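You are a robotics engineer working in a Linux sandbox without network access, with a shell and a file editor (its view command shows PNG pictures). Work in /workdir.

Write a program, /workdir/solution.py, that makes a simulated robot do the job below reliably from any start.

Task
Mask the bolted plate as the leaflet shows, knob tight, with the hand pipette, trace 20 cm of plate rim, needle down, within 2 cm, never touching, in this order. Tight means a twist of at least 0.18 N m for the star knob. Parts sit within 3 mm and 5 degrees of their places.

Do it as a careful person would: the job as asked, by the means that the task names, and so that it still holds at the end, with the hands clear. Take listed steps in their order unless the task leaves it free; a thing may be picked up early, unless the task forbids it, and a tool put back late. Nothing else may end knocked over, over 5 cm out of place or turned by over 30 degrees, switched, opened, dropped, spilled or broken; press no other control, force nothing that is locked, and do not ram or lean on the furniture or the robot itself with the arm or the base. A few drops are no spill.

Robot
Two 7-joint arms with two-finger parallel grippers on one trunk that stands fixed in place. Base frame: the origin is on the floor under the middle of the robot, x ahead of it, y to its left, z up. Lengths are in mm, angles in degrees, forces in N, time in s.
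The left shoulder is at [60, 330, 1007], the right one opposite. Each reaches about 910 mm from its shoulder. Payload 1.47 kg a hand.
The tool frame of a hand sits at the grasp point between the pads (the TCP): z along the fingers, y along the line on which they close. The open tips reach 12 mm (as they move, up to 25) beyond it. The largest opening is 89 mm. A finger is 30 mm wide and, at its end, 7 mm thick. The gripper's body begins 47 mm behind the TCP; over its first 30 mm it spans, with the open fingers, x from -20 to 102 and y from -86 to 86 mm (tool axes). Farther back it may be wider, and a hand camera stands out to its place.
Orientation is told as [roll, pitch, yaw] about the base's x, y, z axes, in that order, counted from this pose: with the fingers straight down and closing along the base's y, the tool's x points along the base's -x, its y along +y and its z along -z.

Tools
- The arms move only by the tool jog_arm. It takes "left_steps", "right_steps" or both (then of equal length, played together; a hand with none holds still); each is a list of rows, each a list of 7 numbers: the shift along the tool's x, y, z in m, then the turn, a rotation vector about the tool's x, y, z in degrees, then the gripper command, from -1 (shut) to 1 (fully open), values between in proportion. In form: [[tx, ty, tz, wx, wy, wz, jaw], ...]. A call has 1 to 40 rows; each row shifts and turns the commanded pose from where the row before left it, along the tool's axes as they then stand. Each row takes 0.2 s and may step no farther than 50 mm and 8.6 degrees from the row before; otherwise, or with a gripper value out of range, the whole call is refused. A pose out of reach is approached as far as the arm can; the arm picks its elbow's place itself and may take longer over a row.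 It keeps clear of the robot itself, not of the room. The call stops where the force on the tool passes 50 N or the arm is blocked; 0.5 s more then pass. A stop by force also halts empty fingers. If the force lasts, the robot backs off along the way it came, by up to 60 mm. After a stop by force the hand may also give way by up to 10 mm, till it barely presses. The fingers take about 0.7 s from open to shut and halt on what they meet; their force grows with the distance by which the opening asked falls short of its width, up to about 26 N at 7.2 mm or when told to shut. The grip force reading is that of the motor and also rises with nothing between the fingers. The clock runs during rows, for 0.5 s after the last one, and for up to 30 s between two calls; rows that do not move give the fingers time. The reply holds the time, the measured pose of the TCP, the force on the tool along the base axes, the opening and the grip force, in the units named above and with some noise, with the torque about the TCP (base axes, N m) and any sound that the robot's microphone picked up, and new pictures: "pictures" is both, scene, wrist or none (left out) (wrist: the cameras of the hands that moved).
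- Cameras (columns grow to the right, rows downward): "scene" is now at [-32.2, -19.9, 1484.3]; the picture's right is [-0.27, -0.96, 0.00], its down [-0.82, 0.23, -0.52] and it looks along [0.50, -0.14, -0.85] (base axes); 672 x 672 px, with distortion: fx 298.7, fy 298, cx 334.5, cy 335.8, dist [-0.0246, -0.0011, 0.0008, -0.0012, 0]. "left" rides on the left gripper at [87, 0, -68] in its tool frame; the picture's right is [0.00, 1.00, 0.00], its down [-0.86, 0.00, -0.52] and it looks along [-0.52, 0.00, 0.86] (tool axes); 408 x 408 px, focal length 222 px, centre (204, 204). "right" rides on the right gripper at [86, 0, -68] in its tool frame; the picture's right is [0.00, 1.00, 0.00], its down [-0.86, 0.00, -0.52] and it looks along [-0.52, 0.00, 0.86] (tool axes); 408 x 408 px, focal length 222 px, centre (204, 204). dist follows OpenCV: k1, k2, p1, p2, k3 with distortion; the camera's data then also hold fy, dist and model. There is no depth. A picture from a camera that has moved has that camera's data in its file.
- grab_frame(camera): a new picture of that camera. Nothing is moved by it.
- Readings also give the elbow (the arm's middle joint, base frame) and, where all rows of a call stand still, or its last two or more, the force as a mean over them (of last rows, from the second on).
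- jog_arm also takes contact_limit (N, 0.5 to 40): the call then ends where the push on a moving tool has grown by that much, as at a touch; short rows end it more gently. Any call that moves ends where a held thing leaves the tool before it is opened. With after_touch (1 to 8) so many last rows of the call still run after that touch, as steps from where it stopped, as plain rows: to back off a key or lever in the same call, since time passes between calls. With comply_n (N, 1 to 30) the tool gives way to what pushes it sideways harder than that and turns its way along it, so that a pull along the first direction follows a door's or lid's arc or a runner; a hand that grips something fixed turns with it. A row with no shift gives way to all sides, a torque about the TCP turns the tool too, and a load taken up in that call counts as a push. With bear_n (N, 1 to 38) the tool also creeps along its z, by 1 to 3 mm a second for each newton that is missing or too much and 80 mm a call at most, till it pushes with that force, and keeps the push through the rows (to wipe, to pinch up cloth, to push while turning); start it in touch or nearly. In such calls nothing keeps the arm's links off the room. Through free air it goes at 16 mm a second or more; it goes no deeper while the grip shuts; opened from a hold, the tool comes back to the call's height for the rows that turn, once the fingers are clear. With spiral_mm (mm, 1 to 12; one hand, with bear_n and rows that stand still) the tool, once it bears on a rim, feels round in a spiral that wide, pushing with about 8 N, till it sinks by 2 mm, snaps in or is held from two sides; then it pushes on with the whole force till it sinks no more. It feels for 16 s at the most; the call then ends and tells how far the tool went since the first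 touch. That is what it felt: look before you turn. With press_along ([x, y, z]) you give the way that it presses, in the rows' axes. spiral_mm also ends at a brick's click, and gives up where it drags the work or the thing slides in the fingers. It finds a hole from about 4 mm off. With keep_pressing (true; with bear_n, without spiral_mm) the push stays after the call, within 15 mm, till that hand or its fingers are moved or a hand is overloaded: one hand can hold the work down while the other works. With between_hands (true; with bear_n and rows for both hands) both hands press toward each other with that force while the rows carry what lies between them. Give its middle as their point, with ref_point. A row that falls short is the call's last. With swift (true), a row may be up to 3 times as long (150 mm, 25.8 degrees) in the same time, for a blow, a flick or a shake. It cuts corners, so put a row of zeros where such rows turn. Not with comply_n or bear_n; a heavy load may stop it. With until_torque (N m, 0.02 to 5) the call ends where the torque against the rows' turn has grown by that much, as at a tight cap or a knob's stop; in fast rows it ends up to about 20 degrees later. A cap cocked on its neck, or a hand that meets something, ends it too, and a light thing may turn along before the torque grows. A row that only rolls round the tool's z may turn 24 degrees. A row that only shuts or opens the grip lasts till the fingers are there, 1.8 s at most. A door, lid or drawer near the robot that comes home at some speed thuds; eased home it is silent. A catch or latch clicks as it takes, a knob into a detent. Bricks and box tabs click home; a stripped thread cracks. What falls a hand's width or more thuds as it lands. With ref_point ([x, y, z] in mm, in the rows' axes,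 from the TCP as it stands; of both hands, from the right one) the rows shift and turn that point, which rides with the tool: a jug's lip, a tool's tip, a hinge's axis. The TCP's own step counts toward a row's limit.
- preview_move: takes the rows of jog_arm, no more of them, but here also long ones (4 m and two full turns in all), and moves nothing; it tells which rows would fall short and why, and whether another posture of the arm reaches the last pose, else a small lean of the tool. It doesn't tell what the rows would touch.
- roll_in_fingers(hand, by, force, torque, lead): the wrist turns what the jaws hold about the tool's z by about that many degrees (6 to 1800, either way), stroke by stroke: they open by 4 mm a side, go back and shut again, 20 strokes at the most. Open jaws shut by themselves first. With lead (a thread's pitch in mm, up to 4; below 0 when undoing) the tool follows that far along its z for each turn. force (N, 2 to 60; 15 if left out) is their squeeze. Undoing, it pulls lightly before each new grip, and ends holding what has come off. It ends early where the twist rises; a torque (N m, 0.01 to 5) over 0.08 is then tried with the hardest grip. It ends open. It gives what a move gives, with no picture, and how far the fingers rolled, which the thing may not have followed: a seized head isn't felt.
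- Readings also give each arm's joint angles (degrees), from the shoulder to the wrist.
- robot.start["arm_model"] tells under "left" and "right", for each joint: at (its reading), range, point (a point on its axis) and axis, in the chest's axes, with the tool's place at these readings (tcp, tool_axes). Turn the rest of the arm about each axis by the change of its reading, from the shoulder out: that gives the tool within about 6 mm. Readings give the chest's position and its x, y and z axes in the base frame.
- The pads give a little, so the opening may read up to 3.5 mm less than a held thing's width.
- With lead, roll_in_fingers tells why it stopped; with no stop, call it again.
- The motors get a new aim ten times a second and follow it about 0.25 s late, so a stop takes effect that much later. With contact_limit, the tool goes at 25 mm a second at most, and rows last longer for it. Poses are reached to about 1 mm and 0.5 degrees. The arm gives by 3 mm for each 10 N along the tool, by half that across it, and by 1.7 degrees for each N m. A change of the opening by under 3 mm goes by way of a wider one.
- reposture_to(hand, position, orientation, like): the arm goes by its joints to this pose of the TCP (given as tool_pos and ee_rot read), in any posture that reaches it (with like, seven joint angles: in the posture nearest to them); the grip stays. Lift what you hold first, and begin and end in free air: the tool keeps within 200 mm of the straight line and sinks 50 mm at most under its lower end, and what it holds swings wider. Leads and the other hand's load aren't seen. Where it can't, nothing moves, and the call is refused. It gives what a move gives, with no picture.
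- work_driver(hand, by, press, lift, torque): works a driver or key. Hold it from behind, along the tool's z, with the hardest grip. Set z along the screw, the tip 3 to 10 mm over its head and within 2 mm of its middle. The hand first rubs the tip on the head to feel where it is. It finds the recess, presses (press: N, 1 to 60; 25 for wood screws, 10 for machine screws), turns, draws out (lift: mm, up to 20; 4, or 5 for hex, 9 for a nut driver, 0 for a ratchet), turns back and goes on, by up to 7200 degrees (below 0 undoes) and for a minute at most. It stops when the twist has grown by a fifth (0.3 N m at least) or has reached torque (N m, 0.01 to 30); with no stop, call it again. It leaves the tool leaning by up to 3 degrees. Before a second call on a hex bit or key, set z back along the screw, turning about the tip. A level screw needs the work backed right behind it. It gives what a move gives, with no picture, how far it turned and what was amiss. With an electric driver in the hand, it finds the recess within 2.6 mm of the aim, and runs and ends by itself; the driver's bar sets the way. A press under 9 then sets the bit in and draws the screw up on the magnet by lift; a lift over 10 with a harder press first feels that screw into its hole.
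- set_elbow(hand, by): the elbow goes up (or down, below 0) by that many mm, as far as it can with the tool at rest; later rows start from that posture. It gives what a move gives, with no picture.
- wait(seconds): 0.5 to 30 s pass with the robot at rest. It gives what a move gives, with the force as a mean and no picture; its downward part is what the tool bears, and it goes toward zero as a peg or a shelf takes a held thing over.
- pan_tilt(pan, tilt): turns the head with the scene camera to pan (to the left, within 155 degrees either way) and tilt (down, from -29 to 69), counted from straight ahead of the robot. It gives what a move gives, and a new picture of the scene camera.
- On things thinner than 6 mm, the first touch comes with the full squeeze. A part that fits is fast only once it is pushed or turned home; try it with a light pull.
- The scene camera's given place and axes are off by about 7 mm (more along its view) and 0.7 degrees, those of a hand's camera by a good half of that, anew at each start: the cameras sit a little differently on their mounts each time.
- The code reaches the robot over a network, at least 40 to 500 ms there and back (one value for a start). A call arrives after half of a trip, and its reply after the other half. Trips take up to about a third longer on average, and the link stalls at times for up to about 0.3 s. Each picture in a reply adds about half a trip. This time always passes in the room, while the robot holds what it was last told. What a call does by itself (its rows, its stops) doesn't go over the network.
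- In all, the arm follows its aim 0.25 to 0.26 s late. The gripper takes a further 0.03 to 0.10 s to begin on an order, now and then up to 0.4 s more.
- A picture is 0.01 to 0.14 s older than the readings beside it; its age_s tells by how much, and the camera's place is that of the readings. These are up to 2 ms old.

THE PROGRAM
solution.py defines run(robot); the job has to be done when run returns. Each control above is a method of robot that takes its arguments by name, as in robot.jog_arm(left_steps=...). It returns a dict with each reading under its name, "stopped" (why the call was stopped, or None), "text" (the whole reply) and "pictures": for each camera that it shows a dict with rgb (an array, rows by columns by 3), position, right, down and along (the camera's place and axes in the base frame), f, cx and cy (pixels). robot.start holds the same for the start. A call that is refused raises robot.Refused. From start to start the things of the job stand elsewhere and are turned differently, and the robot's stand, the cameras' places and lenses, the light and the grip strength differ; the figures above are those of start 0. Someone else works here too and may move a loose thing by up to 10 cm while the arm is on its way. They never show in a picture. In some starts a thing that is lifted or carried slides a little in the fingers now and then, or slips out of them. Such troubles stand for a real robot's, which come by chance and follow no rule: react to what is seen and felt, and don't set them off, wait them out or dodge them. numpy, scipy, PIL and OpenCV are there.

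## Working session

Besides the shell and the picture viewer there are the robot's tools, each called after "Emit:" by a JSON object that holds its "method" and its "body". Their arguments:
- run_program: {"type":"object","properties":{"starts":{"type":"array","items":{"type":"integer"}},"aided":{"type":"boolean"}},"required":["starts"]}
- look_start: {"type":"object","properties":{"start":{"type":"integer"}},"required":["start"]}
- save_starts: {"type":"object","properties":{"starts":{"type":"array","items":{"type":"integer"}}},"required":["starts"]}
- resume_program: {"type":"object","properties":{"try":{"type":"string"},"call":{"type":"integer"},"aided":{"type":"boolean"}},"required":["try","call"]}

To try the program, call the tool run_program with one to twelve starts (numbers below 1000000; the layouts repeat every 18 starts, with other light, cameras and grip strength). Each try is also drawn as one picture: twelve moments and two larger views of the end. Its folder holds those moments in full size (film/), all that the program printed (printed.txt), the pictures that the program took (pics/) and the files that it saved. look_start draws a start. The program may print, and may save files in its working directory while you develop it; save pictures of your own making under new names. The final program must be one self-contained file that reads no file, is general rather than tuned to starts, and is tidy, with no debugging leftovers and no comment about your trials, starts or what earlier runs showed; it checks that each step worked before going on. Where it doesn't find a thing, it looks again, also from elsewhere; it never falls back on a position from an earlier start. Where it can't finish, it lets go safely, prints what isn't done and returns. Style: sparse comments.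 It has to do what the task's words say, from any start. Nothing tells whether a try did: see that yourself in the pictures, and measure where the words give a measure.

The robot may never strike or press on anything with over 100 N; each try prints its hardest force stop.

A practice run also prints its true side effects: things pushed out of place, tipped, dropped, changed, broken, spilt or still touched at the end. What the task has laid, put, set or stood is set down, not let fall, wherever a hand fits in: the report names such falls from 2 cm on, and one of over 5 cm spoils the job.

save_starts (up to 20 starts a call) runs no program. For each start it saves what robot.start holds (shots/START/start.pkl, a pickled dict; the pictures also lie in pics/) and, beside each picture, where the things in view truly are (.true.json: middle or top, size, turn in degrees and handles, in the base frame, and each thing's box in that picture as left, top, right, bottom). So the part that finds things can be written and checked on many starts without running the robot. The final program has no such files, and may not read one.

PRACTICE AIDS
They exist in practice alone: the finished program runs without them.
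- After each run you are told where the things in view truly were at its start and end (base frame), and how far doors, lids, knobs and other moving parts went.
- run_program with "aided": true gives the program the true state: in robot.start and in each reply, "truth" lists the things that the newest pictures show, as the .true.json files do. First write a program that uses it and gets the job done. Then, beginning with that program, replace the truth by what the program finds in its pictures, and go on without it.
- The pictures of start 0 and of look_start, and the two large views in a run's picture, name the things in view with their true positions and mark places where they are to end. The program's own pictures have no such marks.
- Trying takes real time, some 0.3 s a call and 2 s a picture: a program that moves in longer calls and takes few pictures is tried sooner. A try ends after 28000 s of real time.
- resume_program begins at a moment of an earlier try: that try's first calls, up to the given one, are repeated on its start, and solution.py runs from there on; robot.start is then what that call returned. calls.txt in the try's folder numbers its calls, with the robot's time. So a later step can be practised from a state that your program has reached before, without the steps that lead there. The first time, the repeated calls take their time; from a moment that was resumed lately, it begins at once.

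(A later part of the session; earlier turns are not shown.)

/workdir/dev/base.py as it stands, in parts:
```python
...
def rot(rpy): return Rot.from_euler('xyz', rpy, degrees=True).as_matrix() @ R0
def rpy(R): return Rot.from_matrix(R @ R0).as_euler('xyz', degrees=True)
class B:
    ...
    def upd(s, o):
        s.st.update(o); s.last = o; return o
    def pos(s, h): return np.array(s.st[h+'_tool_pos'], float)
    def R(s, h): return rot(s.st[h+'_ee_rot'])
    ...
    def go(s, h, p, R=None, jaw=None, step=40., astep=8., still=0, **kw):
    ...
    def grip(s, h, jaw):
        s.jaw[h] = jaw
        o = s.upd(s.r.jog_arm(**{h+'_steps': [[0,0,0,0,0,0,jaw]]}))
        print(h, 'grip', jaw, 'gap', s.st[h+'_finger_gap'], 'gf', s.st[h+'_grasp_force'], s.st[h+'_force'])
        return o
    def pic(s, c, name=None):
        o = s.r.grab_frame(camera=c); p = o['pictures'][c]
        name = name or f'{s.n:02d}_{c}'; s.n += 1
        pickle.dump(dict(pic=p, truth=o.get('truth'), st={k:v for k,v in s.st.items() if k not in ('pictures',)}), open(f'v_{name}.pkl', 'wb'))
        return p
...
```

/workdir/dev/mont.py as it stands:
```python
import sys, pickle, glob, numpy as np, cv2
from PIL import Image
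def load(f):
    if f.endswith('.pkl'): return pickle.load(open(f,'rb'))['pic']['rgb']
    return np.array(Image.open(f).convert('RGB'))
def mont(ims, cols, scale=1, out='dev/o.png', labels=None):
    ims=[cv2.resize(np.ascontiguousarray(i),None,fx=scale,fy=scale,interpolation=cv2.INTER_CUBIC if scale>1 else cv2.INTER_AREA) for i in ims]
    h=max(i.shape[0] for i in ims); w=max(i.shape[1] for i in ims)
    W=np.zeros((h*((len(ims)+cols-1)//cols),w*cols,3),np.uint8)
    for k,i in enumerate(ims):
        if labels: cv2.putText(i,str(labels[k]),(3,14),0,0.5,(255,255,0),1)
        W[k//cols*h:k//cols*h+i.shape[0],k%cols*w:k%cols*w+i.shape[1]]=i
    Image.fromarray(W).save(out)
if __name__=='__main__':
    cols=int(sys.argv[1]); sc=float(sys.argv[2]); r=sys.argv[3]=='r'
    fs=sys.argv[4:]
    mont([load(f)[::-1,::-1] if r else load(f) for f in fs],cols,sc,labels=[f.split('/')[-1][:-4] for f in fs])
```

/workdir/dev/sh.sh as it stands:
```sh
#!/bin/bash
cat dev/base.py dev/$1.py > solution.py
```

```bash
cd /workdir; cat >> dev/base.py <<'EOF'
    def rep(s, h, p, R, like):
        o = s.upd(s.r.reposture_to(hand=h, position=[float(v) for v in p], orientation=[float(v) for v in rpy(R)], like=like))
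        print(h, 'rep', np.round(p,1), rpy(R).round(1), '->', s.st[h+'_tool_pos'], s.st[h+'_ee_rot'], 'q', s.st[h+'_joint angles'], 't', s.st['time_s'], o['stopped'])
    def show(s, h, tag=''):
        o = s.last
        print(tag, {k: v for k, v in o.items() if k not in ('text','pictures','truth','chest position','chest axes','head pan, tilt') and not k.startswith('left' if h=='right' else 'right') and 'elbow' not in k and 'joint' not in k})
    def truth(s, name):
        o = s.r.grab_frame(camera='scene')
        for t in o['truth']:
            if name in t['name'] and (name != 'bung' or t['centre'][1] < 100): print('TRUTH', t['name'], t['centre'], t['yaw'], t['tilt'], t['foot_top_z'])
def jw(gap): return gap/44.5-1
EOF
cat > dev/e4.py <<'EOF'
def run(robot):
    b = B(robot)
    b.rep('right', [400,-520,950], rot([0,0,180]), [-10,-20,0,120,0,60,0])
    h='left'
    Rr=rot([0,0,-90])
    b.rep(h,[495,219,900],Rr,[14,0,0,120,0,60,100])
    b.go(h,[495,219,830],Rr,jaw=jw(55))
    b.go(h,[495,219,770],Rr,step=15,still=2)
    b.pic(h,'d0')
    b.grip(h,-1); b.pic(h,'d1')
    b.go(h,[495,219,900],Rr,step=25); b.pic(h,'d2')
    Rs=rot([0,0,-150])
    b.go(h,[414.7,-149.4,900],Rs); b.pic(h,'d3')
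    b.go(h,[414.7,-149.4,847],Rs,step=15,still=2); b.pic(h,'d4'); b.truth('disc')
    b.upd(robot.jog_arm(left_steps=[[0,0,.002,0,0,0,-1]]*30,contact_limit=4)); b.show(h,'down')
    b.truth('disc')
    b.upd(robot.jog_arm(left_steps=[[0,0,0,0,0,0,-1]]*3,bear_n=8,spiral_mm=4)); b.show(h,'spiral')
    b.truth('disc')
    b.grip(h,jw(50)); b.go(h,b.pos(h)+[0,0,100]); b.pic(h,'d5'); b.truth('disc')
    b.go(h,[400,250,950],Rr)
    h='right'; Rk=rot([0,0,180-21])
    b.go(h,[416,-610,830],Rk,jaw=jw(60)); b.pic(h,'k0')
    b.go(h,[416,-610,773],Rk,step=15,still=2)
    b.grip(h,-1); b.pic(h,'k1')
    b.go(h,[416,-610,900],Rk); b.pic(h,'k2'); b.truth('knob')
    Rk=rot([0,0,-150])
    b.go(h,[414.7,-149.4,900],Rk); 
    b.go(h,[414.7,-149.4,850],Rk,step=15,still=2); b.pic(h,'k3'); b.truth('knob')
    b.upd(robot.jog_arm(right_steps=[[0,0,.002,0,0,0,-1]]*15,contact_limit=4)); b.show(h,'down'); b.pic(h,'k4')
    b.truth('knob')
    b.upd(robot.jog_arm(right_steps=[[0,0,0,0,0,0,-1]]*3,bear_n=8,spiral_mm=3)); b.show(h,'spiral'); b.pic(h,'k5')
    b.truth('knob')
    for i in range(4):
        b.upd(robot.roll_in_fingers(hand=h,by=720,lead=1.25,torque=0.3)); b.show(h,'roll'); b.truth('knob'); b.pic(h,f'k6{i}')
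EOF
dev/sh.sh e4
```

```text
(no output)
```

Emit:
{"method": "run_program", "body": {"starts": [0], "aided": true}}

```text
start 0: the program ran to its end; ended at 268 s after 53 calls; force stops 0; side effects: none; picture: runs/005_start0/film.png
truly, at the start (base frame, mm): masking disc middle [495.0, 219.0, 751.0], turned -85.0 degrees; star knob middle [416.0, -610.0, 752.0], turned -111.0 degrees; masking bung middle [270.0, 282.0, 762.0], turned -89.0 degrees; masking bung middle [271.0, 234.0, 762.0], turned -89.0 degrees; masking bung middle [272.0, 186.0, 762.0], turned -89.0 degrees; masking bung middle [318.0, 283.0, 762.0], turned -89.0 degrees; masking bung middle [319.0, 235.0, 762.0], turned -89.0 degrees; masking bung middle [320.0, 187.0, 762.0], turned -89.0 degrees; masking bung middle [366.0, 285.0, 762.0], turned -89.0 degrees; masking bung middle [367.0, 237.0, 762.0], turned -89.0 degrees; masking bung middle [368.0, 189.0, 762.0], turned -89.0 degrees; hand pipette middle [343.0, -444.0, 757.0], turned -90.0 degrees; bolted seat plate middle [413.0, -150.0, 791.0], turned -90.0 degrees; plug rack middle [319.0, 235.0, 748.0], turned -89.0 degrees; leaflet middle [732.0, 76.0, 873.0], turned -102.0 degrees
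truly, at the end (base frame, mm): masking disc middle [414.0, -150.0, 784.0], turned -149.0 degrees; star knob middle [415.0, -150.0, 807.0], turned -82.0 degrees; masking bung middle [270.0, 282.0, 762.0], turned -89.0 degrees; masking bung middle [271.0, 234.0, 762.0], turned -89.0 degrees; masking bung middle [272.0, 186.0, 762.0], turned -89.0 degrees; masking bung middle [318.0, 283.0, 762.0], turned -89.0 degrees; masking bung middle [319.0, 235.0, 762.0], turned -89.0 degrees; masking bung middle [320.0, 187.0, 762.0], turned -89.0 degrees; masking bung middle [366.0, 285.0, 762.0], turned -89.0 degrees; masking bung middle [367.0, 237.0, 762.0], turned -89.0 degrees; masking bung middle [368.0, 189.0, 762.0], turned -89.0 degrees; hand pipette middle [343.0, -444.0, 757.0], turned -90.0 degrees; bolted seat plate middle [413.0, -150.0, 791.0], turned -90.0 degrees; plug rack middle [319.0, 235.0, 748.0], turned -89.0 degrees; leaflet middle [732.0, 76.0, 873.0], turned -102.0 degrees
now lies on the row's line, as far along as the tool got", 'time_s': 73.1, 'right_tool_pos': [415.0, -149.8, 842.0], 'right_ee_rot': [-0.2, 0.2, -150.1], 'right_force': [-0.4, 0.4, 0.0], 'right_torque': [0.0, 0.05, 0.0], 'right_finger_gap': 33.6, 'right_grasp_force': 25.7, 'stopped in row 6 (right hand)': "the force on the tool changed by as much as was asked; the commanded pose now lies on the row's line, as far along as the tool got"}
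TRUTH star knob [415.0, -150.0, 821.0] -60.0 0 [809.0, 832.0]
spiral {'stopped': None, 'time_s': 92.3, 'right_tool_pos': [414.1, -150.4, 834.6], 'right_ee_rot': [-0.3, 1.4, -150.1], 'right_force': [7.3, -4.3, 7.2], 'right_mean force': [0.26, -0.51, 7.1], 'right_torque': [-0.13, -0.03, 0.01], 'right_finger_gap': 33.2, 'right_grasp_force': 26.4, 'the right tool went since the first touch': [-0.4, -0.2, -0.9]}
TRUTH star knob [415.0, -150.0, 814.0] -60.0 0 [803.0, 826.0]
roll {'stopped': None, 'time_s': 145.2, 'right_tool_pos': [414.9, -150.4, 831.3], 'right_ee_rot': [-0.9, 1.4, -150.4], 'right_force': [-1.0, -0.9, 0.5], 'right_mean force': [-0.13, -0.04, 0.1], 'right_torque': [0.0, -0.01, 0.01], 'right_finger_gap': 50.7, 'right_grasp_force': 0.2, 'fingers rolled': 720.0, 'strokes': 6}
TRUTH star knob [415.0, -150.0, 812.0] -61.0 0 [800.0, 823.0]
roll {'stopped': None, 'time_s': 198.4, 'right_tool_pos': [415.1, -150.5, 828.8], 'right_ee_rot': [-1.4, 1.5, -150.3], 'right_force': [-0.2, -0.6, -0.6], 'right_mean force': [-0.05, 0.08, -0.17], 'right_torque': [-0.04, -0.02, -0.02], 'right_finger_gap': 50.7, 'right_grasp_force': 0.1, 'fingers rolled': 720.0, 'strokes': 6}
TRUTH star knob [415.0, -150.0, 809.0] -60.0 0 [798.0, 821.0]
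roll {'stopped': None, 'time_s': 252.3, 'right_tool_pos': [414.2, -150.7, 826.3], 'right_ee_rot': [-1.6, 1.4, -151.0], 'right_force': [0.4, 0.5, -0.4], 'right_mean force': [-0.3, 0.16, 0.14], 'right_torque': [-0.01, 0.01, 0.02], 'right_finger_gap': 50.7, 'right_grasp_force': 0.1, 'fingers rolled': 720.0, 'strokes': 6}
TRUTH star knob [415.0, -150.0, 807.0] -61.0 0 [795.0, 818.0]
roll {'stopped': 'the twist at the wrist rose to the torque asked for', 'time_s': 266.7, 'right_tool_pos': [414.3, -150.4, 826.4], 'right_ee_rot': [-1.1, 0.9, -171.7], 'right_force': [-1.3, -0.2, 0.0], 'right_mean force': [0.14, -0.04, -0.01], 'right_torque': [0.03, -0.02, 0.02], 'right_finger_gap': 50.7, 'right_grasp_force': 0.1, 'fingers rolled': 11.0, 'strokes': 2}
TRUTH star knob [415.0, -150.0, 807.0] -82.0 0 [795.0, 818.0]
```

```bash
cd /workdir; f=runs/005_start0/printed.txt; head -32 $f | sed "s/stopped in row/row/g; s/the force on the tool changed.*tool got\", 'time/TOUCH/" | cut -c1-420; python3 dev/mont.py 5 1 r runs/005_start0/v_*.pkl
```

```text
right rep [ 400 -520  950] [  0.   0. 180.] -> [399.6, -520.0, 950.1] [0.0, 0.1, -180.0] q [-6.5, -15.4, -21.4, 134.7, -6.4, 59.7, -24.0] t 3.4 None
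left rep [495 219 900] [  0.   0. -90.] -> [494.9, 218.2, 899.8] [-0.2, 0.1, -90.1] q [5.7, 1.0, 8.8, 127.5, -0.3, 51.7, 104.5] t 5.9 None
left go [495 219 830] [  0.   0. -90.] -> [496.2, 218.5, 829.9] [0.0, 0.0, -90.0] F [1.1, -0.6, 0.0] gap 54.8 q [5.9, 8.5, 8.5, 131.6, -2.0, 40.0, 105.8] t 7.2
left go [495 219 770] [  0.   0. -90.] -> [494.6, 219.0, 770.7] [0.1, 0.0, -90.0] F [0.3, 0.0, 0.4] gap 54.8 q [6.7, 16.3, 7.4, 133.4, -4.2, 30.4, 107.4] t 9.4
left grip -1 gap 31.2 gf 26.4 [-0.1, -0.1, -0.7]
left go [495 219 900] [  0.   0. -90.] -> [493.3, 219.9, 899.1] [0.1, 0.0, -90.0] F [0.0, 0.2, -1.1] gap 31.2 q [6.2, 0.5, 8.1, 128.2, -0.1, 51.3, 104.4] t 14.3
left go [ 414.7 -149.4  900. ] [   0.    0. -150.] -> [416.7, -149.2, 900.4] [0.1, 0.1, -149.7] F [0.6, 0.5, -0.2] gap 31.2 q [33.2, 30.0, 25.3, 90.4, -14.1, 62.6, 92.3] t 17.8
left go [ 414.7 -149.4  847. ] [   0.    0. -150.] -> [414.2, -150.4, 848.0] [-0.1, 0.0, -150.2] F [0.2, -0.2, -0.5] gap 31.2 q [34.1, 33.6, 24.0, 93.7, -15.8, 56.1, 93.2] t 20.6
TRUTH masking disc [414.0, -151.0, 828.0] -146.0 0 [817.0, 839.0]
down {'stopped': "row 24 (left hand): TOUCH_s': 27.7, 'left_tool_pos': [414.5, -150.3, 804.1], 'left_ee_rot': [0.0, 0.0, -150.2], 'left_force': [0.3, 0.3, 0.0], 'left_torque': [-0.07, -0.09, -0.06], 'left_finger_gap': 30.2, 'left_grasp_force': 25.8, 'row 24 (left hand)': "the force on the tool changed by as much as was asked; the commanded pose now lies on the row's line, as far along as the tool got"}
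TRUTH masking disc [415.0, -150.0, 784.0] -149.0 0 [773.0, 795.0]
spiral {'stopped': None, 'time_s': 46.0, 'left_tool_pos': [413.9, -150.5, 802.1], 'left_ee_rot': [0.2, 0.0, -148.7], 'left_force': [4.9, -1.5, 3.1], 'left_mean force': [0.18, 0.9, 6.81], 'left_torque': [-0.22, -0.19, 0.06], 'left_finger_gap': 30.2, 'left_grasp_force': 25.4, 'the left tool went since the first touch': [-0.5, 0.3, -2.1]}
TRUTH masking disc [414.0, -150.0, 784.0] -149.0 0 [773.0, 795.0]
left grip 0.12359550561797761 gap 50.1 gf 0.0 [-0.4, -0.1, -0.3]
left go [ 413.9 -150.4  901.9] None -> [411.2, -148.3, 897.8] [0.0, -0.3, -148.8] F [-0.3, -0.2, 0.2] gap 50.1 q [33.6, 29.3, 24.9, 91.7, -13.1, 61.9, 93.1] t 49.9
TRUTH masking disc [414.0, -150.0, 784.0] -149.0 0 [773.0, 795.0]
left go [400 250 950] [  0.   0. -90.] -> [401.6, 250.2, 949.1] [-0.2, 0.0, -89.9] F [-0.5, 0.3, 0.0] gap 50.1 q [6.9, -22.0, 5.8, 141.6, 2.5, 60.5, 101.1] t 54.4
right go [ 416 -610  830] [  0.   0. 159.] -> [415.3, -610.7, 830.2] [0.1, 0.0, 159.1] F [-0.3, 0.4, 0.4] gap 59.6 q [-11.5, 9.8, -26.9, 130.9, 6.7, 40.4, -22.3] t 56.2
right go [ 416 -610  773] [  0.   0. 159.] -> [416.7, -608.3, 772.5] [0.2, 0.0, 158.8] F [0.7, 0.4, 0.6] gap 59.6 q [-13.5, 18.1, -23.7, 132.2, 13.4, 31.8, -26.4] t 58.9
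right grip -1 gap 33.6 gf 25.9 [-0.3, -0.3, 0.5]
right go [ 416 -610  900] [  0.   0. 159.] -> [414.9, -610.7, 900.0] [-0.2, -0.1, 158.9] F [0.4, 0.1, 0.0] gap 33.6 q [-10.9, 1.8, -27.7, 126.7, 1.3, 51.9, -18.3] t 62.8
TRUTH star knob [415.0, -611.0, 879.0] -111.0 0 [867.0, 890.0]
right go [ 414.7 -149.4  900. ] [   0.    0. -150.] -> [413.6, -150.0, 899.5] [0.2, -0.1, -149.5] F [-0.2, -0.3, -0.5] gap 33.6 q [19.8, -8.8, 7.2, 138.3, 1.2, 50.6, -4.4] t 67.5
right go [ 414.7 -149.4  850. ] [   0.    0. -150.] -> [414.5, -150.1, 850.3] [-0.2, 0.2, -150.1] F [-0.4, -0.7, 0.7] gap 33.6 q [19.5, -3.2, 7.3, 141.8, 1.0, 41.2, -3.8] t 69.6
TRUTH star knob [415.0, -150.0, 829.0] -60.0 0 [818.0, 841.0]
down {'stopped': "row 6 (right hand): TOUCH_s': 73.1, 'right_tool_pos': [415.0, -149.8, 842.0], 'right_ee_rot': [-0.2, 0.2, -150.1], 'right_force': [-0.4, 0.4, 0.0], 'right_torque': [0.0, 0.05, 0.0], 'right_finger_gap': 33.6, 'right_grasp_force': 25.7, 'row 6 (right hand)': "the force on the tool changed by as much as was asked; the commanded pose now lies on the row's line, as far along as the tool got"}
TRUTH star knob [415.0, -150.0, 821.0] -60.0 0 [809.0, 832.0]
spiral {'stopped': None, 'time_s': 92.3, 'right_tool_pos': [414.1, -150.4, 834.6], 'right_ee_rot': [-0.3, 1.4, -150.1], 'right_force': [7.3, -4.3, 7.2], 'right_mean force': [0.26, -0.51, 7.1], 'right_torque': [-0.13, -0.03, 0.01], 'right_finger_gap': 33.2, 'right_grasp_force': 26.4, 'the right tool went since the first touch': [-0.4, -0.2, -0.9]}
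TRUTH star knob [415.0, -150.0, 814.0] -60.0 0 [803.0, 826.0]
roll {'stopped': None, 'time_s': 145.2, 'right_tool_pos': [414.9, -150.4, 831.3], 'right_ee_rot': [-0.9, 1.4, -150.4], 'right_force': [-1.0, -0.9, 0.5], 'right_mean force': [-0.13, -0.04, 0.1], 'right_torque': [0.0, -0.01, 0.01], 'right_finger_gap': 50.7, 'right_grasp_force': 0.2, 'fingers rolled': 720.0, 'strokes': 6}
TRUTH star knob [415.0, -150.0, 812.0] -61.0 0 [800.0, 823.0]
roll {'stopped': None, 'time_s': 198.4, 'right_tool_pos': [415.1, -150.5, 828.8], 'right_ee_rot': [-1.4, 1.5, -150.3], 'right_force': [-0.2, -0.6, -0.6], 'right_mean force': [-0.05, 0.08, -0.17], 'right_torque': [-0.04, -0.02, -0.02], 'right_finger_gap': 50.7, 'right_grasp_force': 0.1, 'fingers rolled': 720.0, 'strokes': 6}
```

View /workdir/dev/o.png

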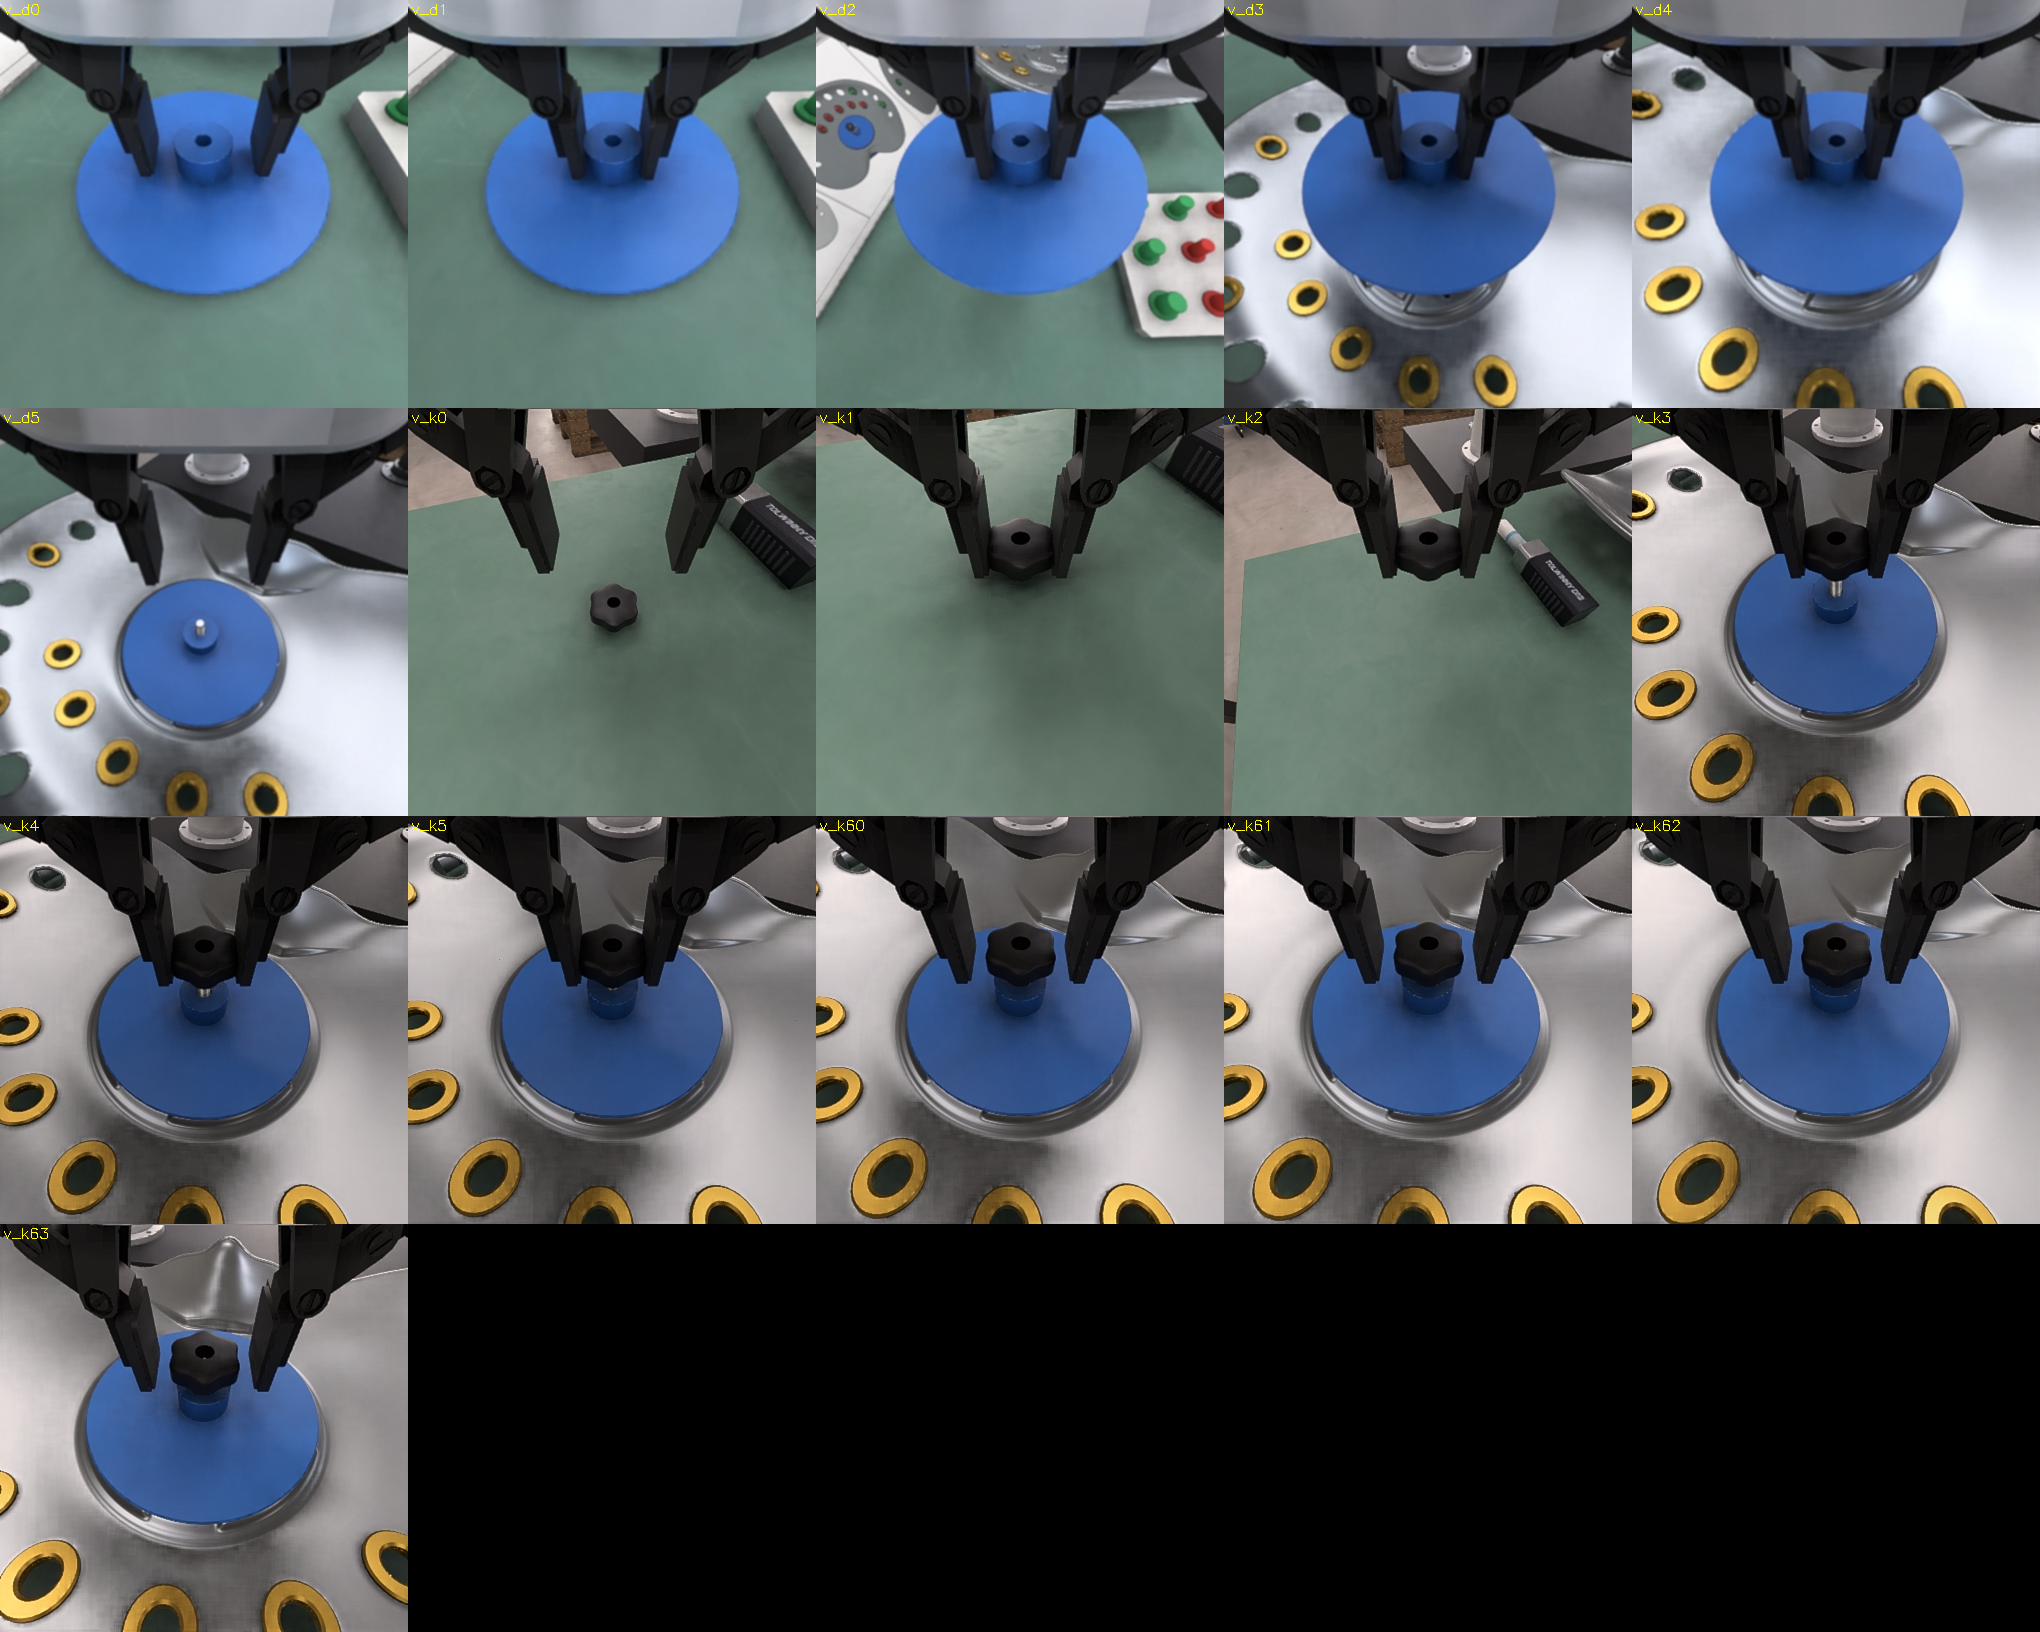

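```bash
cd /workdir; cat >> dev/base.py <<'EOF'
def servo(b,h,p,R,tol=.35,**kw):
    for i in range(4):
        b.go(h,p,R,still=1,**kw)
        if np.linalg.norm(b.pos(h)-p)<tol: break
def frame(n, xdir):
    z=-np.asarray(n,float)/np.linalg.norm(n); x=np.asarray(xdir,float); x=x-z*(x@z); x/=np.linalg.norm(x)
    return np.column_stack([x,np.cross(z,x),z])
RINGS=[]
for x,y,z,a,c in [(113.0,0,783.3,-.433,0),(104.0,52.7,783.5,-.398,-.129),(78.0,97.7,783.8,-.291,-.226),(132.1,99.3,805.2,-.902,-.447),(13.8,184.1,806.5,-.082,-.425)]:
    for s in ((1,-1) if y else (1,)):
        n=np.array([a,c*s,1]); RINGS.append((np.array([413+x,-149.5+y*s,z]),n/np.linalg.norm(n)))
EOF
cat > dev/e5.py <<'EOF'
def run(robot):
    b = B(robot); h='right'; b.jaw[h]=jw(50)
    b.go(h,b.pos(h)+[0,0,100]); b.go('left',[350,500,1000])
    Rk=rot([0,0,-135])
    for k,(ri,xy,xd) in enumerate([(0,(271.7,186.2),[0,1,0]),(3,(270.8,234.2),[0,1,0]),(4,(270,282.2),[1,0,0]),(5,(319.7,187),[-.5,1,0]),(8,(367.7,188.8),[1,0,0])]):
        b.go(h,[*xy,900],Rk,jaw=jw(32))
        servo(b,h,[*xy,815],Rk); b.pic(h,f'{k}a')
        b.go(h,[*xy,785.5],Rk,step=10,still=2)
        b.grip(h,-1); b.pic(h,f'{k}b')
        b.go(h,[*xy,900],Rk,step=20); b.pic(h,f'{k}c')
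        c,n=RINGS[ri]; R=frame(n,xd)
        b.go(h,c+n*120,R)
        servo(b,h,c+n*47,R); b.pic(h,f'{k}d')
        for lim in (3,8,15,25):
            b.upd(robot.jog_arm(right_steps=[[0,0,.001,0,0,0,-1]]*25,contact_limit=lim)); b.show(h,'down'); print('DEPTH',lim,(R.T@(b.pos(h)-c)).round(2), b.last.get('sound'))
            if 'click' in b.last['text']: break
        b.pic(h,f'{k}e')
        b.grip(h,jw(30)); b.go(h,c+n*70,R); b.pic(h,f'{k}f'); b.go(h,c+n*130,R); b.go(h,[400,0,930],Rk)
    b.go(h,[400,-400,950],Rk)
    b.truth('bung')
EOF
dev/sh.sh e5
```

```text
(no output)
```

Emit:
{"method": "resume_program", "body": {"try": "005_start0", "call": 53, "aided": true}}

```text
start 0: the program ran to its end; ended at 500 s after 133 calls; force stops 0; side effects: none; picture: runs/006_start0/film.png
truly, at the start (base frame, mm): masking disc middle [495.0, 219.0, 751.0], turned -85.0 degrees; star knob middle [416.0, -610.0, 752.0], turned -111.0 degrees; masking bung middle [270.0, 282.0, 762.0], turned -89.0 degrees; masking bung middle [271.0, 234.0, 762.0], turned -89.0 degrees; masking bung middle [272.0, 186.0, 762.0], turned -89.0 degrees; masking bung middle [318.0, 283.0, 762.0], turned -89.0 degrees; masking bung middle [319.0, 235.0, 762.0], turned -89.0 degrees; masking bung middle [320.0, 187.0, 762.0], turned -89.0 degrees; masking bung middle [366.0, 285.0, 762.0], turned -89.0 degrees; masking bung middle [367.0, 237.0, 762.0], turned -89.0 degrees; masking bung middle [368.0, 189.0, 762.0], turned -89.0 degrees; hand pipette middle [343.0, -444.0, 757.0], turned -90.0 degrees; bolted seat plate middle [413.0, -150.0, 791.0], turned -90.0 degrees; plug rack middle [319.0, 235.0, 748.0], turned -89.0 degrees; leaflet middle [732.0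, 76.0, 873.0], turned -102.0 degrees
truly, at the end (base frame, mm): masking disc middle [415.0, -150.0, 784.0], turned -147.0 degrees; star knob middle [415.0, -150.0, 807.0], turned -83.0 degrees; masking bung middle [490.0, -246.0, 790.0], turned -132.0 degrees; masking bung middle [490.0, -54.0, 790.0], turned -42.0 degrees; masking bung middle [524.0, -150.0, 790.0], turned -46.0 degrees; masking bung middle [317.0, 283.0, 762.0], turned -88.0 degrees; masking bung middle [318.0, 235.0, 762.0], turned -88.0 degrees; masking bung middle [541.0, -53.0, 810.0], turned -26.0 degrees; masking bung middle [365.0, 284.0, 762.0], turned -88.0 degrees; masking bung middle [366.0, 236.0, 762.0], turned -88.0 degrees; masking bung middle [427.0, -331.0, 812.0], turned -135.0 degrees; hand pipette middle [343.0, -444.0, 757.0], turned -90.0 degrees; bolted seat plate middle [413.0, -150.0, 791.0], turned -90.0 degrees; plug rack middle [318.0, 235.0, 748.0], turned -88.0 degrees
hand)': "the force on the tool changed by as much as was asked; the commanded pose now lies on the row's line, as far along as the tool got"}
DEPTH 8 [  0.95   0.29 -28.57] None
down {'stopped': "stopped in row 8 (right hand): the force on the tool changed by as much as was asked; the commanded pose now lies on the row's line, as far along as the tool got", 'time_s': 483.1, 'right_tool_pos': [425.6, -322.7, 832.9], 'right_ee_rot': [23.2, 3.9, -178.2], 'right_force': [-0.2, -0.1, 0.5], 'right_torque': [-0.07, -0.01, 0.0], 'right_finger_gap': 16.3, 'right_grasp_force': 26.0, 'stopped in row 8 (right hand)': "the force on the tool changed by as much as was asked; the commanded pose now lies on the row's line, as far along as the tool got"}
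DEPTH 15 [  0.95   0.29 -28.57] None
down {'stopped': "stopped in row 12 (right hand): the force on the tool changed by as much as was asked; the commanded pose now lies on the row's line, as far along as the tool got", 'time_s': 486.3, 'right_tool_pos': [425.7, -322.8, 832.6], 'right_ee_rot': [23.3, 3.9, -178.3], 'right_force': [-0.4, 0.1, 0.9], 'right_torque': [-0.1, 0.01, -0.04], 'right_finger_gap': 16.3, 'right_grasp_force': 25.8, 'stopped in row 12 (right hand)': "the force on the tool changed by as much as was asked; the commanded pose now lies on the row's line, as far along as the tool got"}
DEPTH 25 [  1.03   0.27 -28.25] None
right grip -0.3258426966292135 gap 30.3 gf 0.0 [0.2, 1.3, 0.2]
right go [ 421.5 -306.3  870.7] [  23.1    4.  -178.3] -> [419.9, -306.6, 870.2] [22.8, 3.9, -178.3] F [-0.6, 0.1, -0.1] gap 30.3 q [14.8, -10.6, 0.3, 147.0, -30.8, 49.7, 35.7] t 489.6
right go [ 417.  -282.9  925.8] [  23.1    4.  -178.3] -> [418.4, -282.7, 925.4] [23.2, 3.8, -178.4] F [-0.7, -0.4, -0.1] gap 30.3 q [17.2, -15.2, 3.0, 141.3, -25.9, 60.7, 33.5] t 492.3
right go [400   0 930] [   0.    0. -135.] -> [400.2, 0.4, 929.6] [0.2, -0.2, -135.0] F [-0.1, 0.2, -0.6] gap 30.3 q [32.4, 3.4, 12.0, 119.3, -1.1, 57.6, 0.0] t 494.8
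right go [ 400 -400  950] [   0.    0. -135.] -> [399.4, -399.2, 948.7] [0.1, 0.2, -135.1] F [-0.2, -0.3, -0.4] gap 30.3 q [11.4, -24.8, -21.1, 142.5, -9.8, 61.0, -48.1] t 498.8
TRUTH masking bung [490.0, -246.0, 790.0] -132.0 20 [771.0, 809.0]
TRUTH masking bung [490.0, -54.0, 790.0] -42.0 20 [771.0, 810.0]
TRUTH masking bung [524.0, -150.0, 790.0] -46.0 22 [768.0, 811.0]
TRUTH masking bung [541.0, -53.0, 810.0] -26.0 45 [785.0, 834.0]
TRUTH masking bung [427.0, -331.0, 812.0] -135.0 24 [790.0, 835.0]
```

```bash
cd /workdir; f=runs/006_start0/printed.txt; grep -E "DEPTH|grip|down|STOP" $f | python3 -c "
import sys,ast
for l in sys.stdin:
    if l.startswith('down'):
        d=ast.literal_eval(l[5:]); print('   ',{k:v for k,v in d.items() if 'stopped in' not in k and k not in('stopped','right_tool_pos','right_ee_rot','right_grasp_force','right_torque')},(d['stopped'] or '')[:18])
    else: print(l[:100].rstrip())
"; grep " go " $f | head -24 | cut -c1-90; python3 dev/mont.py 6 .8 r runs/006_start0/v_[034]*.pkl
```

```text
right grip -1 gap 13.5 gf 25.8 [-0.1, 0.3, 0.1]
    {'time_s': 295.7, 'right_force': [-0.2, 0.2, 0.0], 'right_finger_gap': 13.5} stopped in row 13 
DEPTH 3 [ -0.3    0.04 -36.6 ] None
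    {'time_s': 297.8, 'right_force': [-0.2, -3.2, 1.9], 'right_finger_gap': 13.5} stopped in row 5 (
DEPTH 8 [ -0.2    0.28 -36.38] None
    {'time_s': 301.2, 'right_force': [-1.7, -2.8, 3.2], 'right_finger_gap': 13.5, 'heard': 'snap'} stopped in row 12 
DEPTH 15 [ -1.     0.56 -30.49] None
    {'time_s': 304.5, 'right_force': [0.0, -0.5, -0.3], 'right_finger_gap': 13.5, 'heard': 'pop'} stopped in row 12 
DEPTH 25 [  0.     0.53 -28.65] None
right grip -0.3258426966292135 gap 29.5 gf 0.1 [0.2, 0.5, 0.4]
right grip -1 gap 13.5 gf 25.7 [0.2, -0.4, -0.4]
    {'time_s': 343.6, 'right_force': [4.2, 0.3, -0.7], 'right_finger_gap': 13.5, 'heard': 'snap'} stopped in row 19 
DEPTH 3 [  0.08   0.78 -30.55] None
    {'time_s': 345.5, 'right_force': [2.6, -0.8, 0.4], 'right_finger_gap': 13.5} stopped in row 5 (
DEPTH 8 [-2.000e-02  7.800e-01 -3.057e+01] None
    {'time_s': 347.9, 'right_force': [0.9, -0.7, 2.0], 'right_finger_gap': 13.5} stopped in row 7 (
DEPTH 15 [-2.000e-02  8.700e-01 -3.054e+01] None
    {'time_s': 351.4, 'right_force': [0.6, -0.4, 0.5], 'right_finger_gap': 13.5, 'heard': 'pop'} stopped in row 13 
DEPTH 25 [  0.62   0.21 -28.79] None
right grip -0.3258426966292135 gap 29.8 gf 0.0 [-0.2, -0.5, 0.5]
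right grip -1 gap 13.5 gf 25.8 [0.8, -0.4, 0.2]
    {'time_s': 389.8, 'right_force': [0.3, -1.3, 0.6], 'right_finger_gap': 13.5} stopped in row 13 
DEPTH 3 [  0.29  -0.62 -36.19] None
    {'time_s': 392.9, 'right_force': [3.5, -1.2, -0.6], 'right_finger_gap': 13.5, 'heard': 'snap'} stopped in row 11 
DEPTH 8 [  1.55  -0.03 -29.62] None
    {'time_s': 395.4, 'right_force': [1.6, -1.1, 3.0], 'right_finger_gap': 13.5} stopped in row 8 (
DEPTH 15 [  1.45  -0.03 -29.65] None
    {'time_s': 398.6, 'right_force': [2.6, -1.9, 3.0], 'right_finger_gap': 13.5} stopped in row 11 
DEPTH 25 [  1.58   0.07 -28.63] None
right grip -0.3258426966292135 gap 29.5 gf 0.0 [-0.3, 0.3, -0.2]
right grip -1 gap 16.6 gf 26.2 [-0.3, -0.6, 0.5]
    {'time_s': 435.3, 'right_force': [-0.3, 0.3, -0.5], 'right_finger_gap': 16.6} stopped in row 15 
DEPTH 3 [ -1.03  -0.1  -34.44] None
    {'time_s': 438.1, 'right_force': [3.0, -1.3, 0.2], 'right_finger_gap': 16.6, 'heard': 'snap'} stopped in row 9 (
DEPTH 8 [ -1.64  -0.24 -28.76] None
    {'time_s': 440.2, 'right_force': [0.7, -0.7, 1.6], 'right_finger_gap': 16.6} stopped in row 6 (
DEPTH 15 [ -1.64  -0.24 -28.76] None
    {'time_s': 443.5, 'right_force': [-0.7, -0.6, -0.2], 'right_finger_gap': 16.6, 'heard': 'pop'} stopped in row 12 
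DEPTH 25 [ -1.1   -0.49 -28.44] None
right grip -0.3258426966292135 gap 30.3 gf 0.1 [-1.1, 1.0, 1.8]
right grip -1 gap 16.3 gf 26.0 [0.2, -0.2, 0.0]
    {'time_s': 478.5, 'right_force': [0.6, 0.2, -0.7], 'right_finger_gap': 16.3, 'heard': 'snap'} stopped in row 21 
DEPTH 3 [  0.95   0.29 -28.57] None
    {'time_s': 480.5, 'right_force': [1.2, 0.1, 0.0], 'right_finger_gap': 16.3} stopped in row 6 (
DEPTH 8 [  0.95   0.29 -28.57] None
    {'time_s': 483.1, 'right_force': [-0.2, -0.1, 0.5], 'right_finger_gap': 16.3} stopped in row 8 (
DEPTH 15 [  0.95   0.29 -28.57] None
    {'time_s': 486.3, 'right_force': [-0.4, 0.1, 0.9], 'right_finger_gap': 16.3} stopped in row 12 
DEPTH 25 [  1.03   0.27 -28.25] None
right grip -0.3258426966292135 gap 30.3 gf 0.0 [0.2, 1.3, 0.2]
right go [ 415.2 -150.5  926. ] None -> [414.8, -151.4, 926.2] [-1.5, -1.4, -172.7] F [-0.
left go [ 350  500 1000] None -> [350.0, 498.8, 1000.8] [0.3, 0.8, -88.3] F [-0.8, 0.4, -0
right go [271.7 186.2 900. ] [   0.    0. -135.] -> [271.8, 188.1, 899.3] [0.1, 0.1, -134.
right go [271.7 186.2 815. ] [   0.    0. -135.] -> [270.8, 185.4, 815.9] [0.0, 0.1, -134.
right go [271.7 186.2 815. ] [   0.    0. -135.] -> [271.9, 186.1, 814.4] [0.0, 0.2, -134.
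right go [271.7 186.2 815. ] [   0.    0. -135.] -> [271.6, 186.3, 814.9] [-0.1, -0.2, -13
right go [271.7 186.2 785.5] [   0.    0. -135.] -> [271.3, 185.9, 785.9] [-0.1, -0.2, -13
right go [271.7 186.2 900. ] [   0.    0. -135.] -> [272.1, 186.4, 899.7] [0.1, 0.1, -135.
right go [ 478.3 -149.5  893.4] [ 23.4   0.  -90. ] -> [477.6, -150.2, 894.3] [23.7, 0.2, 
right go [ 507.3 -149.5  826.4] [ 23.4   0.  -90. ] -> [507.6, -150.3, 826.3] [23.3, 0.0, 
right go [ 507.3 -149.5  826.4] [ 23.4   0.  -90. ] -> [507.5, -149.6, 826.7] [23.3, 0.0, 
right go [ 498.2 -149.5  847.5] [ 23.4   0.  -90. ] -> [498.0, -149.9, 847.0] [23.5, 0.0, 
right go [ 474.3 -149.5  902.6] [ 23.4   0.  -90. ] -> [474.5, -148.6, 903.2] [23.2, -0.2,
right go [400   0 930] [   0.    0. -135.] -> [400.9, 0.5, 930.4] [0.2, 0.0, -135.5] F [0.
right go [270.8 234.2 900. ] [   0.    0. -135.] -> [268.7, 233.5, 901.5] [-0.1, 0.1, -134
right go [270.8 234.2 815. ] [   0.    0. -135.] -> [271.3, 234.3, 814.4] [-0.1, 0.0, -135
right go [270.8 234.2 815. ] [   0.    0. -135.] -> [271.1, 233.2, 814.7] [-0.1, 0.0, -135
right go [270.8 234.2 815. ] [   0.    0. -135.] -> [270.3, 234.4, 814.8] [-0.1, 0.0, -134
right go [270.8 234.2 815. ] [   0.    0. -135.] -> [270.4, 234.4, 814.9] [-0.1, 0.0, -135
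right go [270.8 234.2 785.5] [   0.    0. -135.] -> [271.4, 234.2, 786.2] [-0.1, 0.0, -135
right go [270.8 234.2 900. ] [   0.    0. -135.] -> [271.7, 234.4, 899.5] [0.0, -0.1, -135
right go [458.2 -77.2 896.4] [ 16.6  11.7 -86.5] -> [459.6, -77.1, 894.6] [16.9, 11.9, -86
right go [478.2 -61.8 827.9] [ 16.6  11.7 -86.5] -> [476.9, -61.6, 827.0] [16.1, 11.5, -86
right go [478.2 -61.8 827.9] [ 16.6  11.7 -86.5] -> [478.7, -61.8, 828.4] [16.8, 11.9, -86
```

View /workdir/dev/o.png

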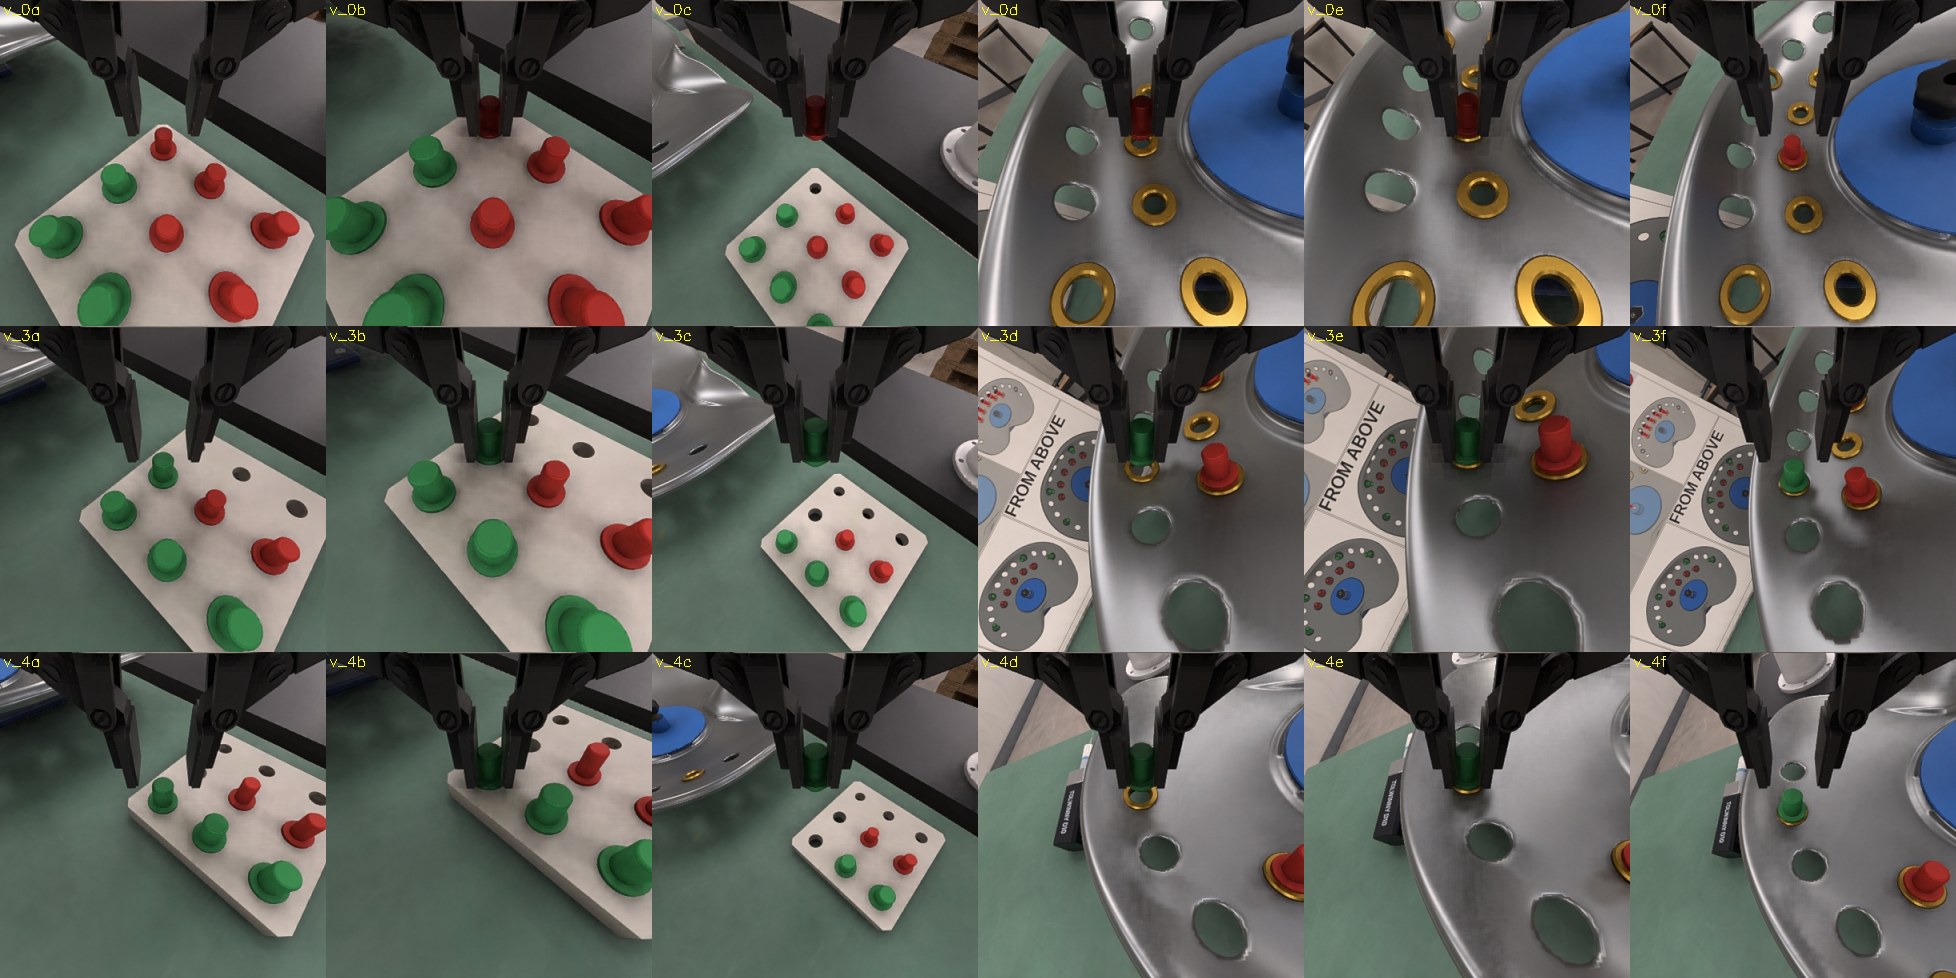

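```bash
cd /workdir; cat >> dev/base.py <<'EOF'
def brief(b,h,tag,R=None,c=None):
    o=b.last
    print('>>',tag,'t',o['time_s'],'rel',None if R is None else (R.T@(b.pos(h)-c)).round(1),'F',(b.R(h).T@o[h+'_force']).round(1),'mean',o.get(h+'_mean force'),'T',o[h+'_torque'],'gap',o[h+'_finger_gap'],'heard',o.get('heard'),(o['stopped'] or '')[:60])
EOF
cat > dev/e6.py <<'EOF'
def run(robot):
    b = B(robot); h='right'; b.jaw[h]=jw(30)
    Rk=rot([0,0,-135])
    J=lambda rows,**k: b.upd(robot.jog_arm(right_steps=rows,**k))
    for k,(ri,xd) in enumerate([(0,[0,1,0]),(4,[1,0,0]),(8,[1,0,0])]):
        c,n=RINGS[ri]; c=c+[.5,-.5,0]; R=frame(n,xd)
        b.go(h,c+n*120,R)
        servo(b,h,c+n*60,R); b.go(h,c+n*30,R,step=8,still=2)
        b.grip(h,-1); brief(b,h,'grip',R,c)
        for i in range(7):
            J([[0,0,-.001,0,0,0,-1]]+[[0,0,0,0,0,0,-1]]*3); brief(b,h,'pull',R,c)
        J([[0,0,.001,0,0,0,-1]]*15,contact_limit=10); brief(b,h,'push',R,c)
        J([[0,0,0,0,0,0,-1]]*3); brief(b,h,'rest',R,c)
        J([[0,0,-.0005,0,0,0,-1]]*10,contact_limit=3); brief(b,h,'tug',R,c)
        b.grip(h,jw(30)); brief(b,h,'open',R,c); b.go(h,c+n*130,R)
    b.go(h,[390,-444,950],rot([0,0,180]))
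    # pipette: camera away from the needle
    R=rot([0,0,180]); 
    b.go(h,[395,-444,830],R,jaw=jw(56)); b.pic(h,'p0')
    b.go(h,[395,-444,772],R,step=10,still=2); b.grip(h,-1); b.pic(h,'p1')
    b.go(h,[395,-444,800],R,step=10); b.go(h,[395,-480,950],R); b.pic(h,'p2'); b.truth('pip')
EOF
dev/sh.sh e6
```

```text
(no output)
```

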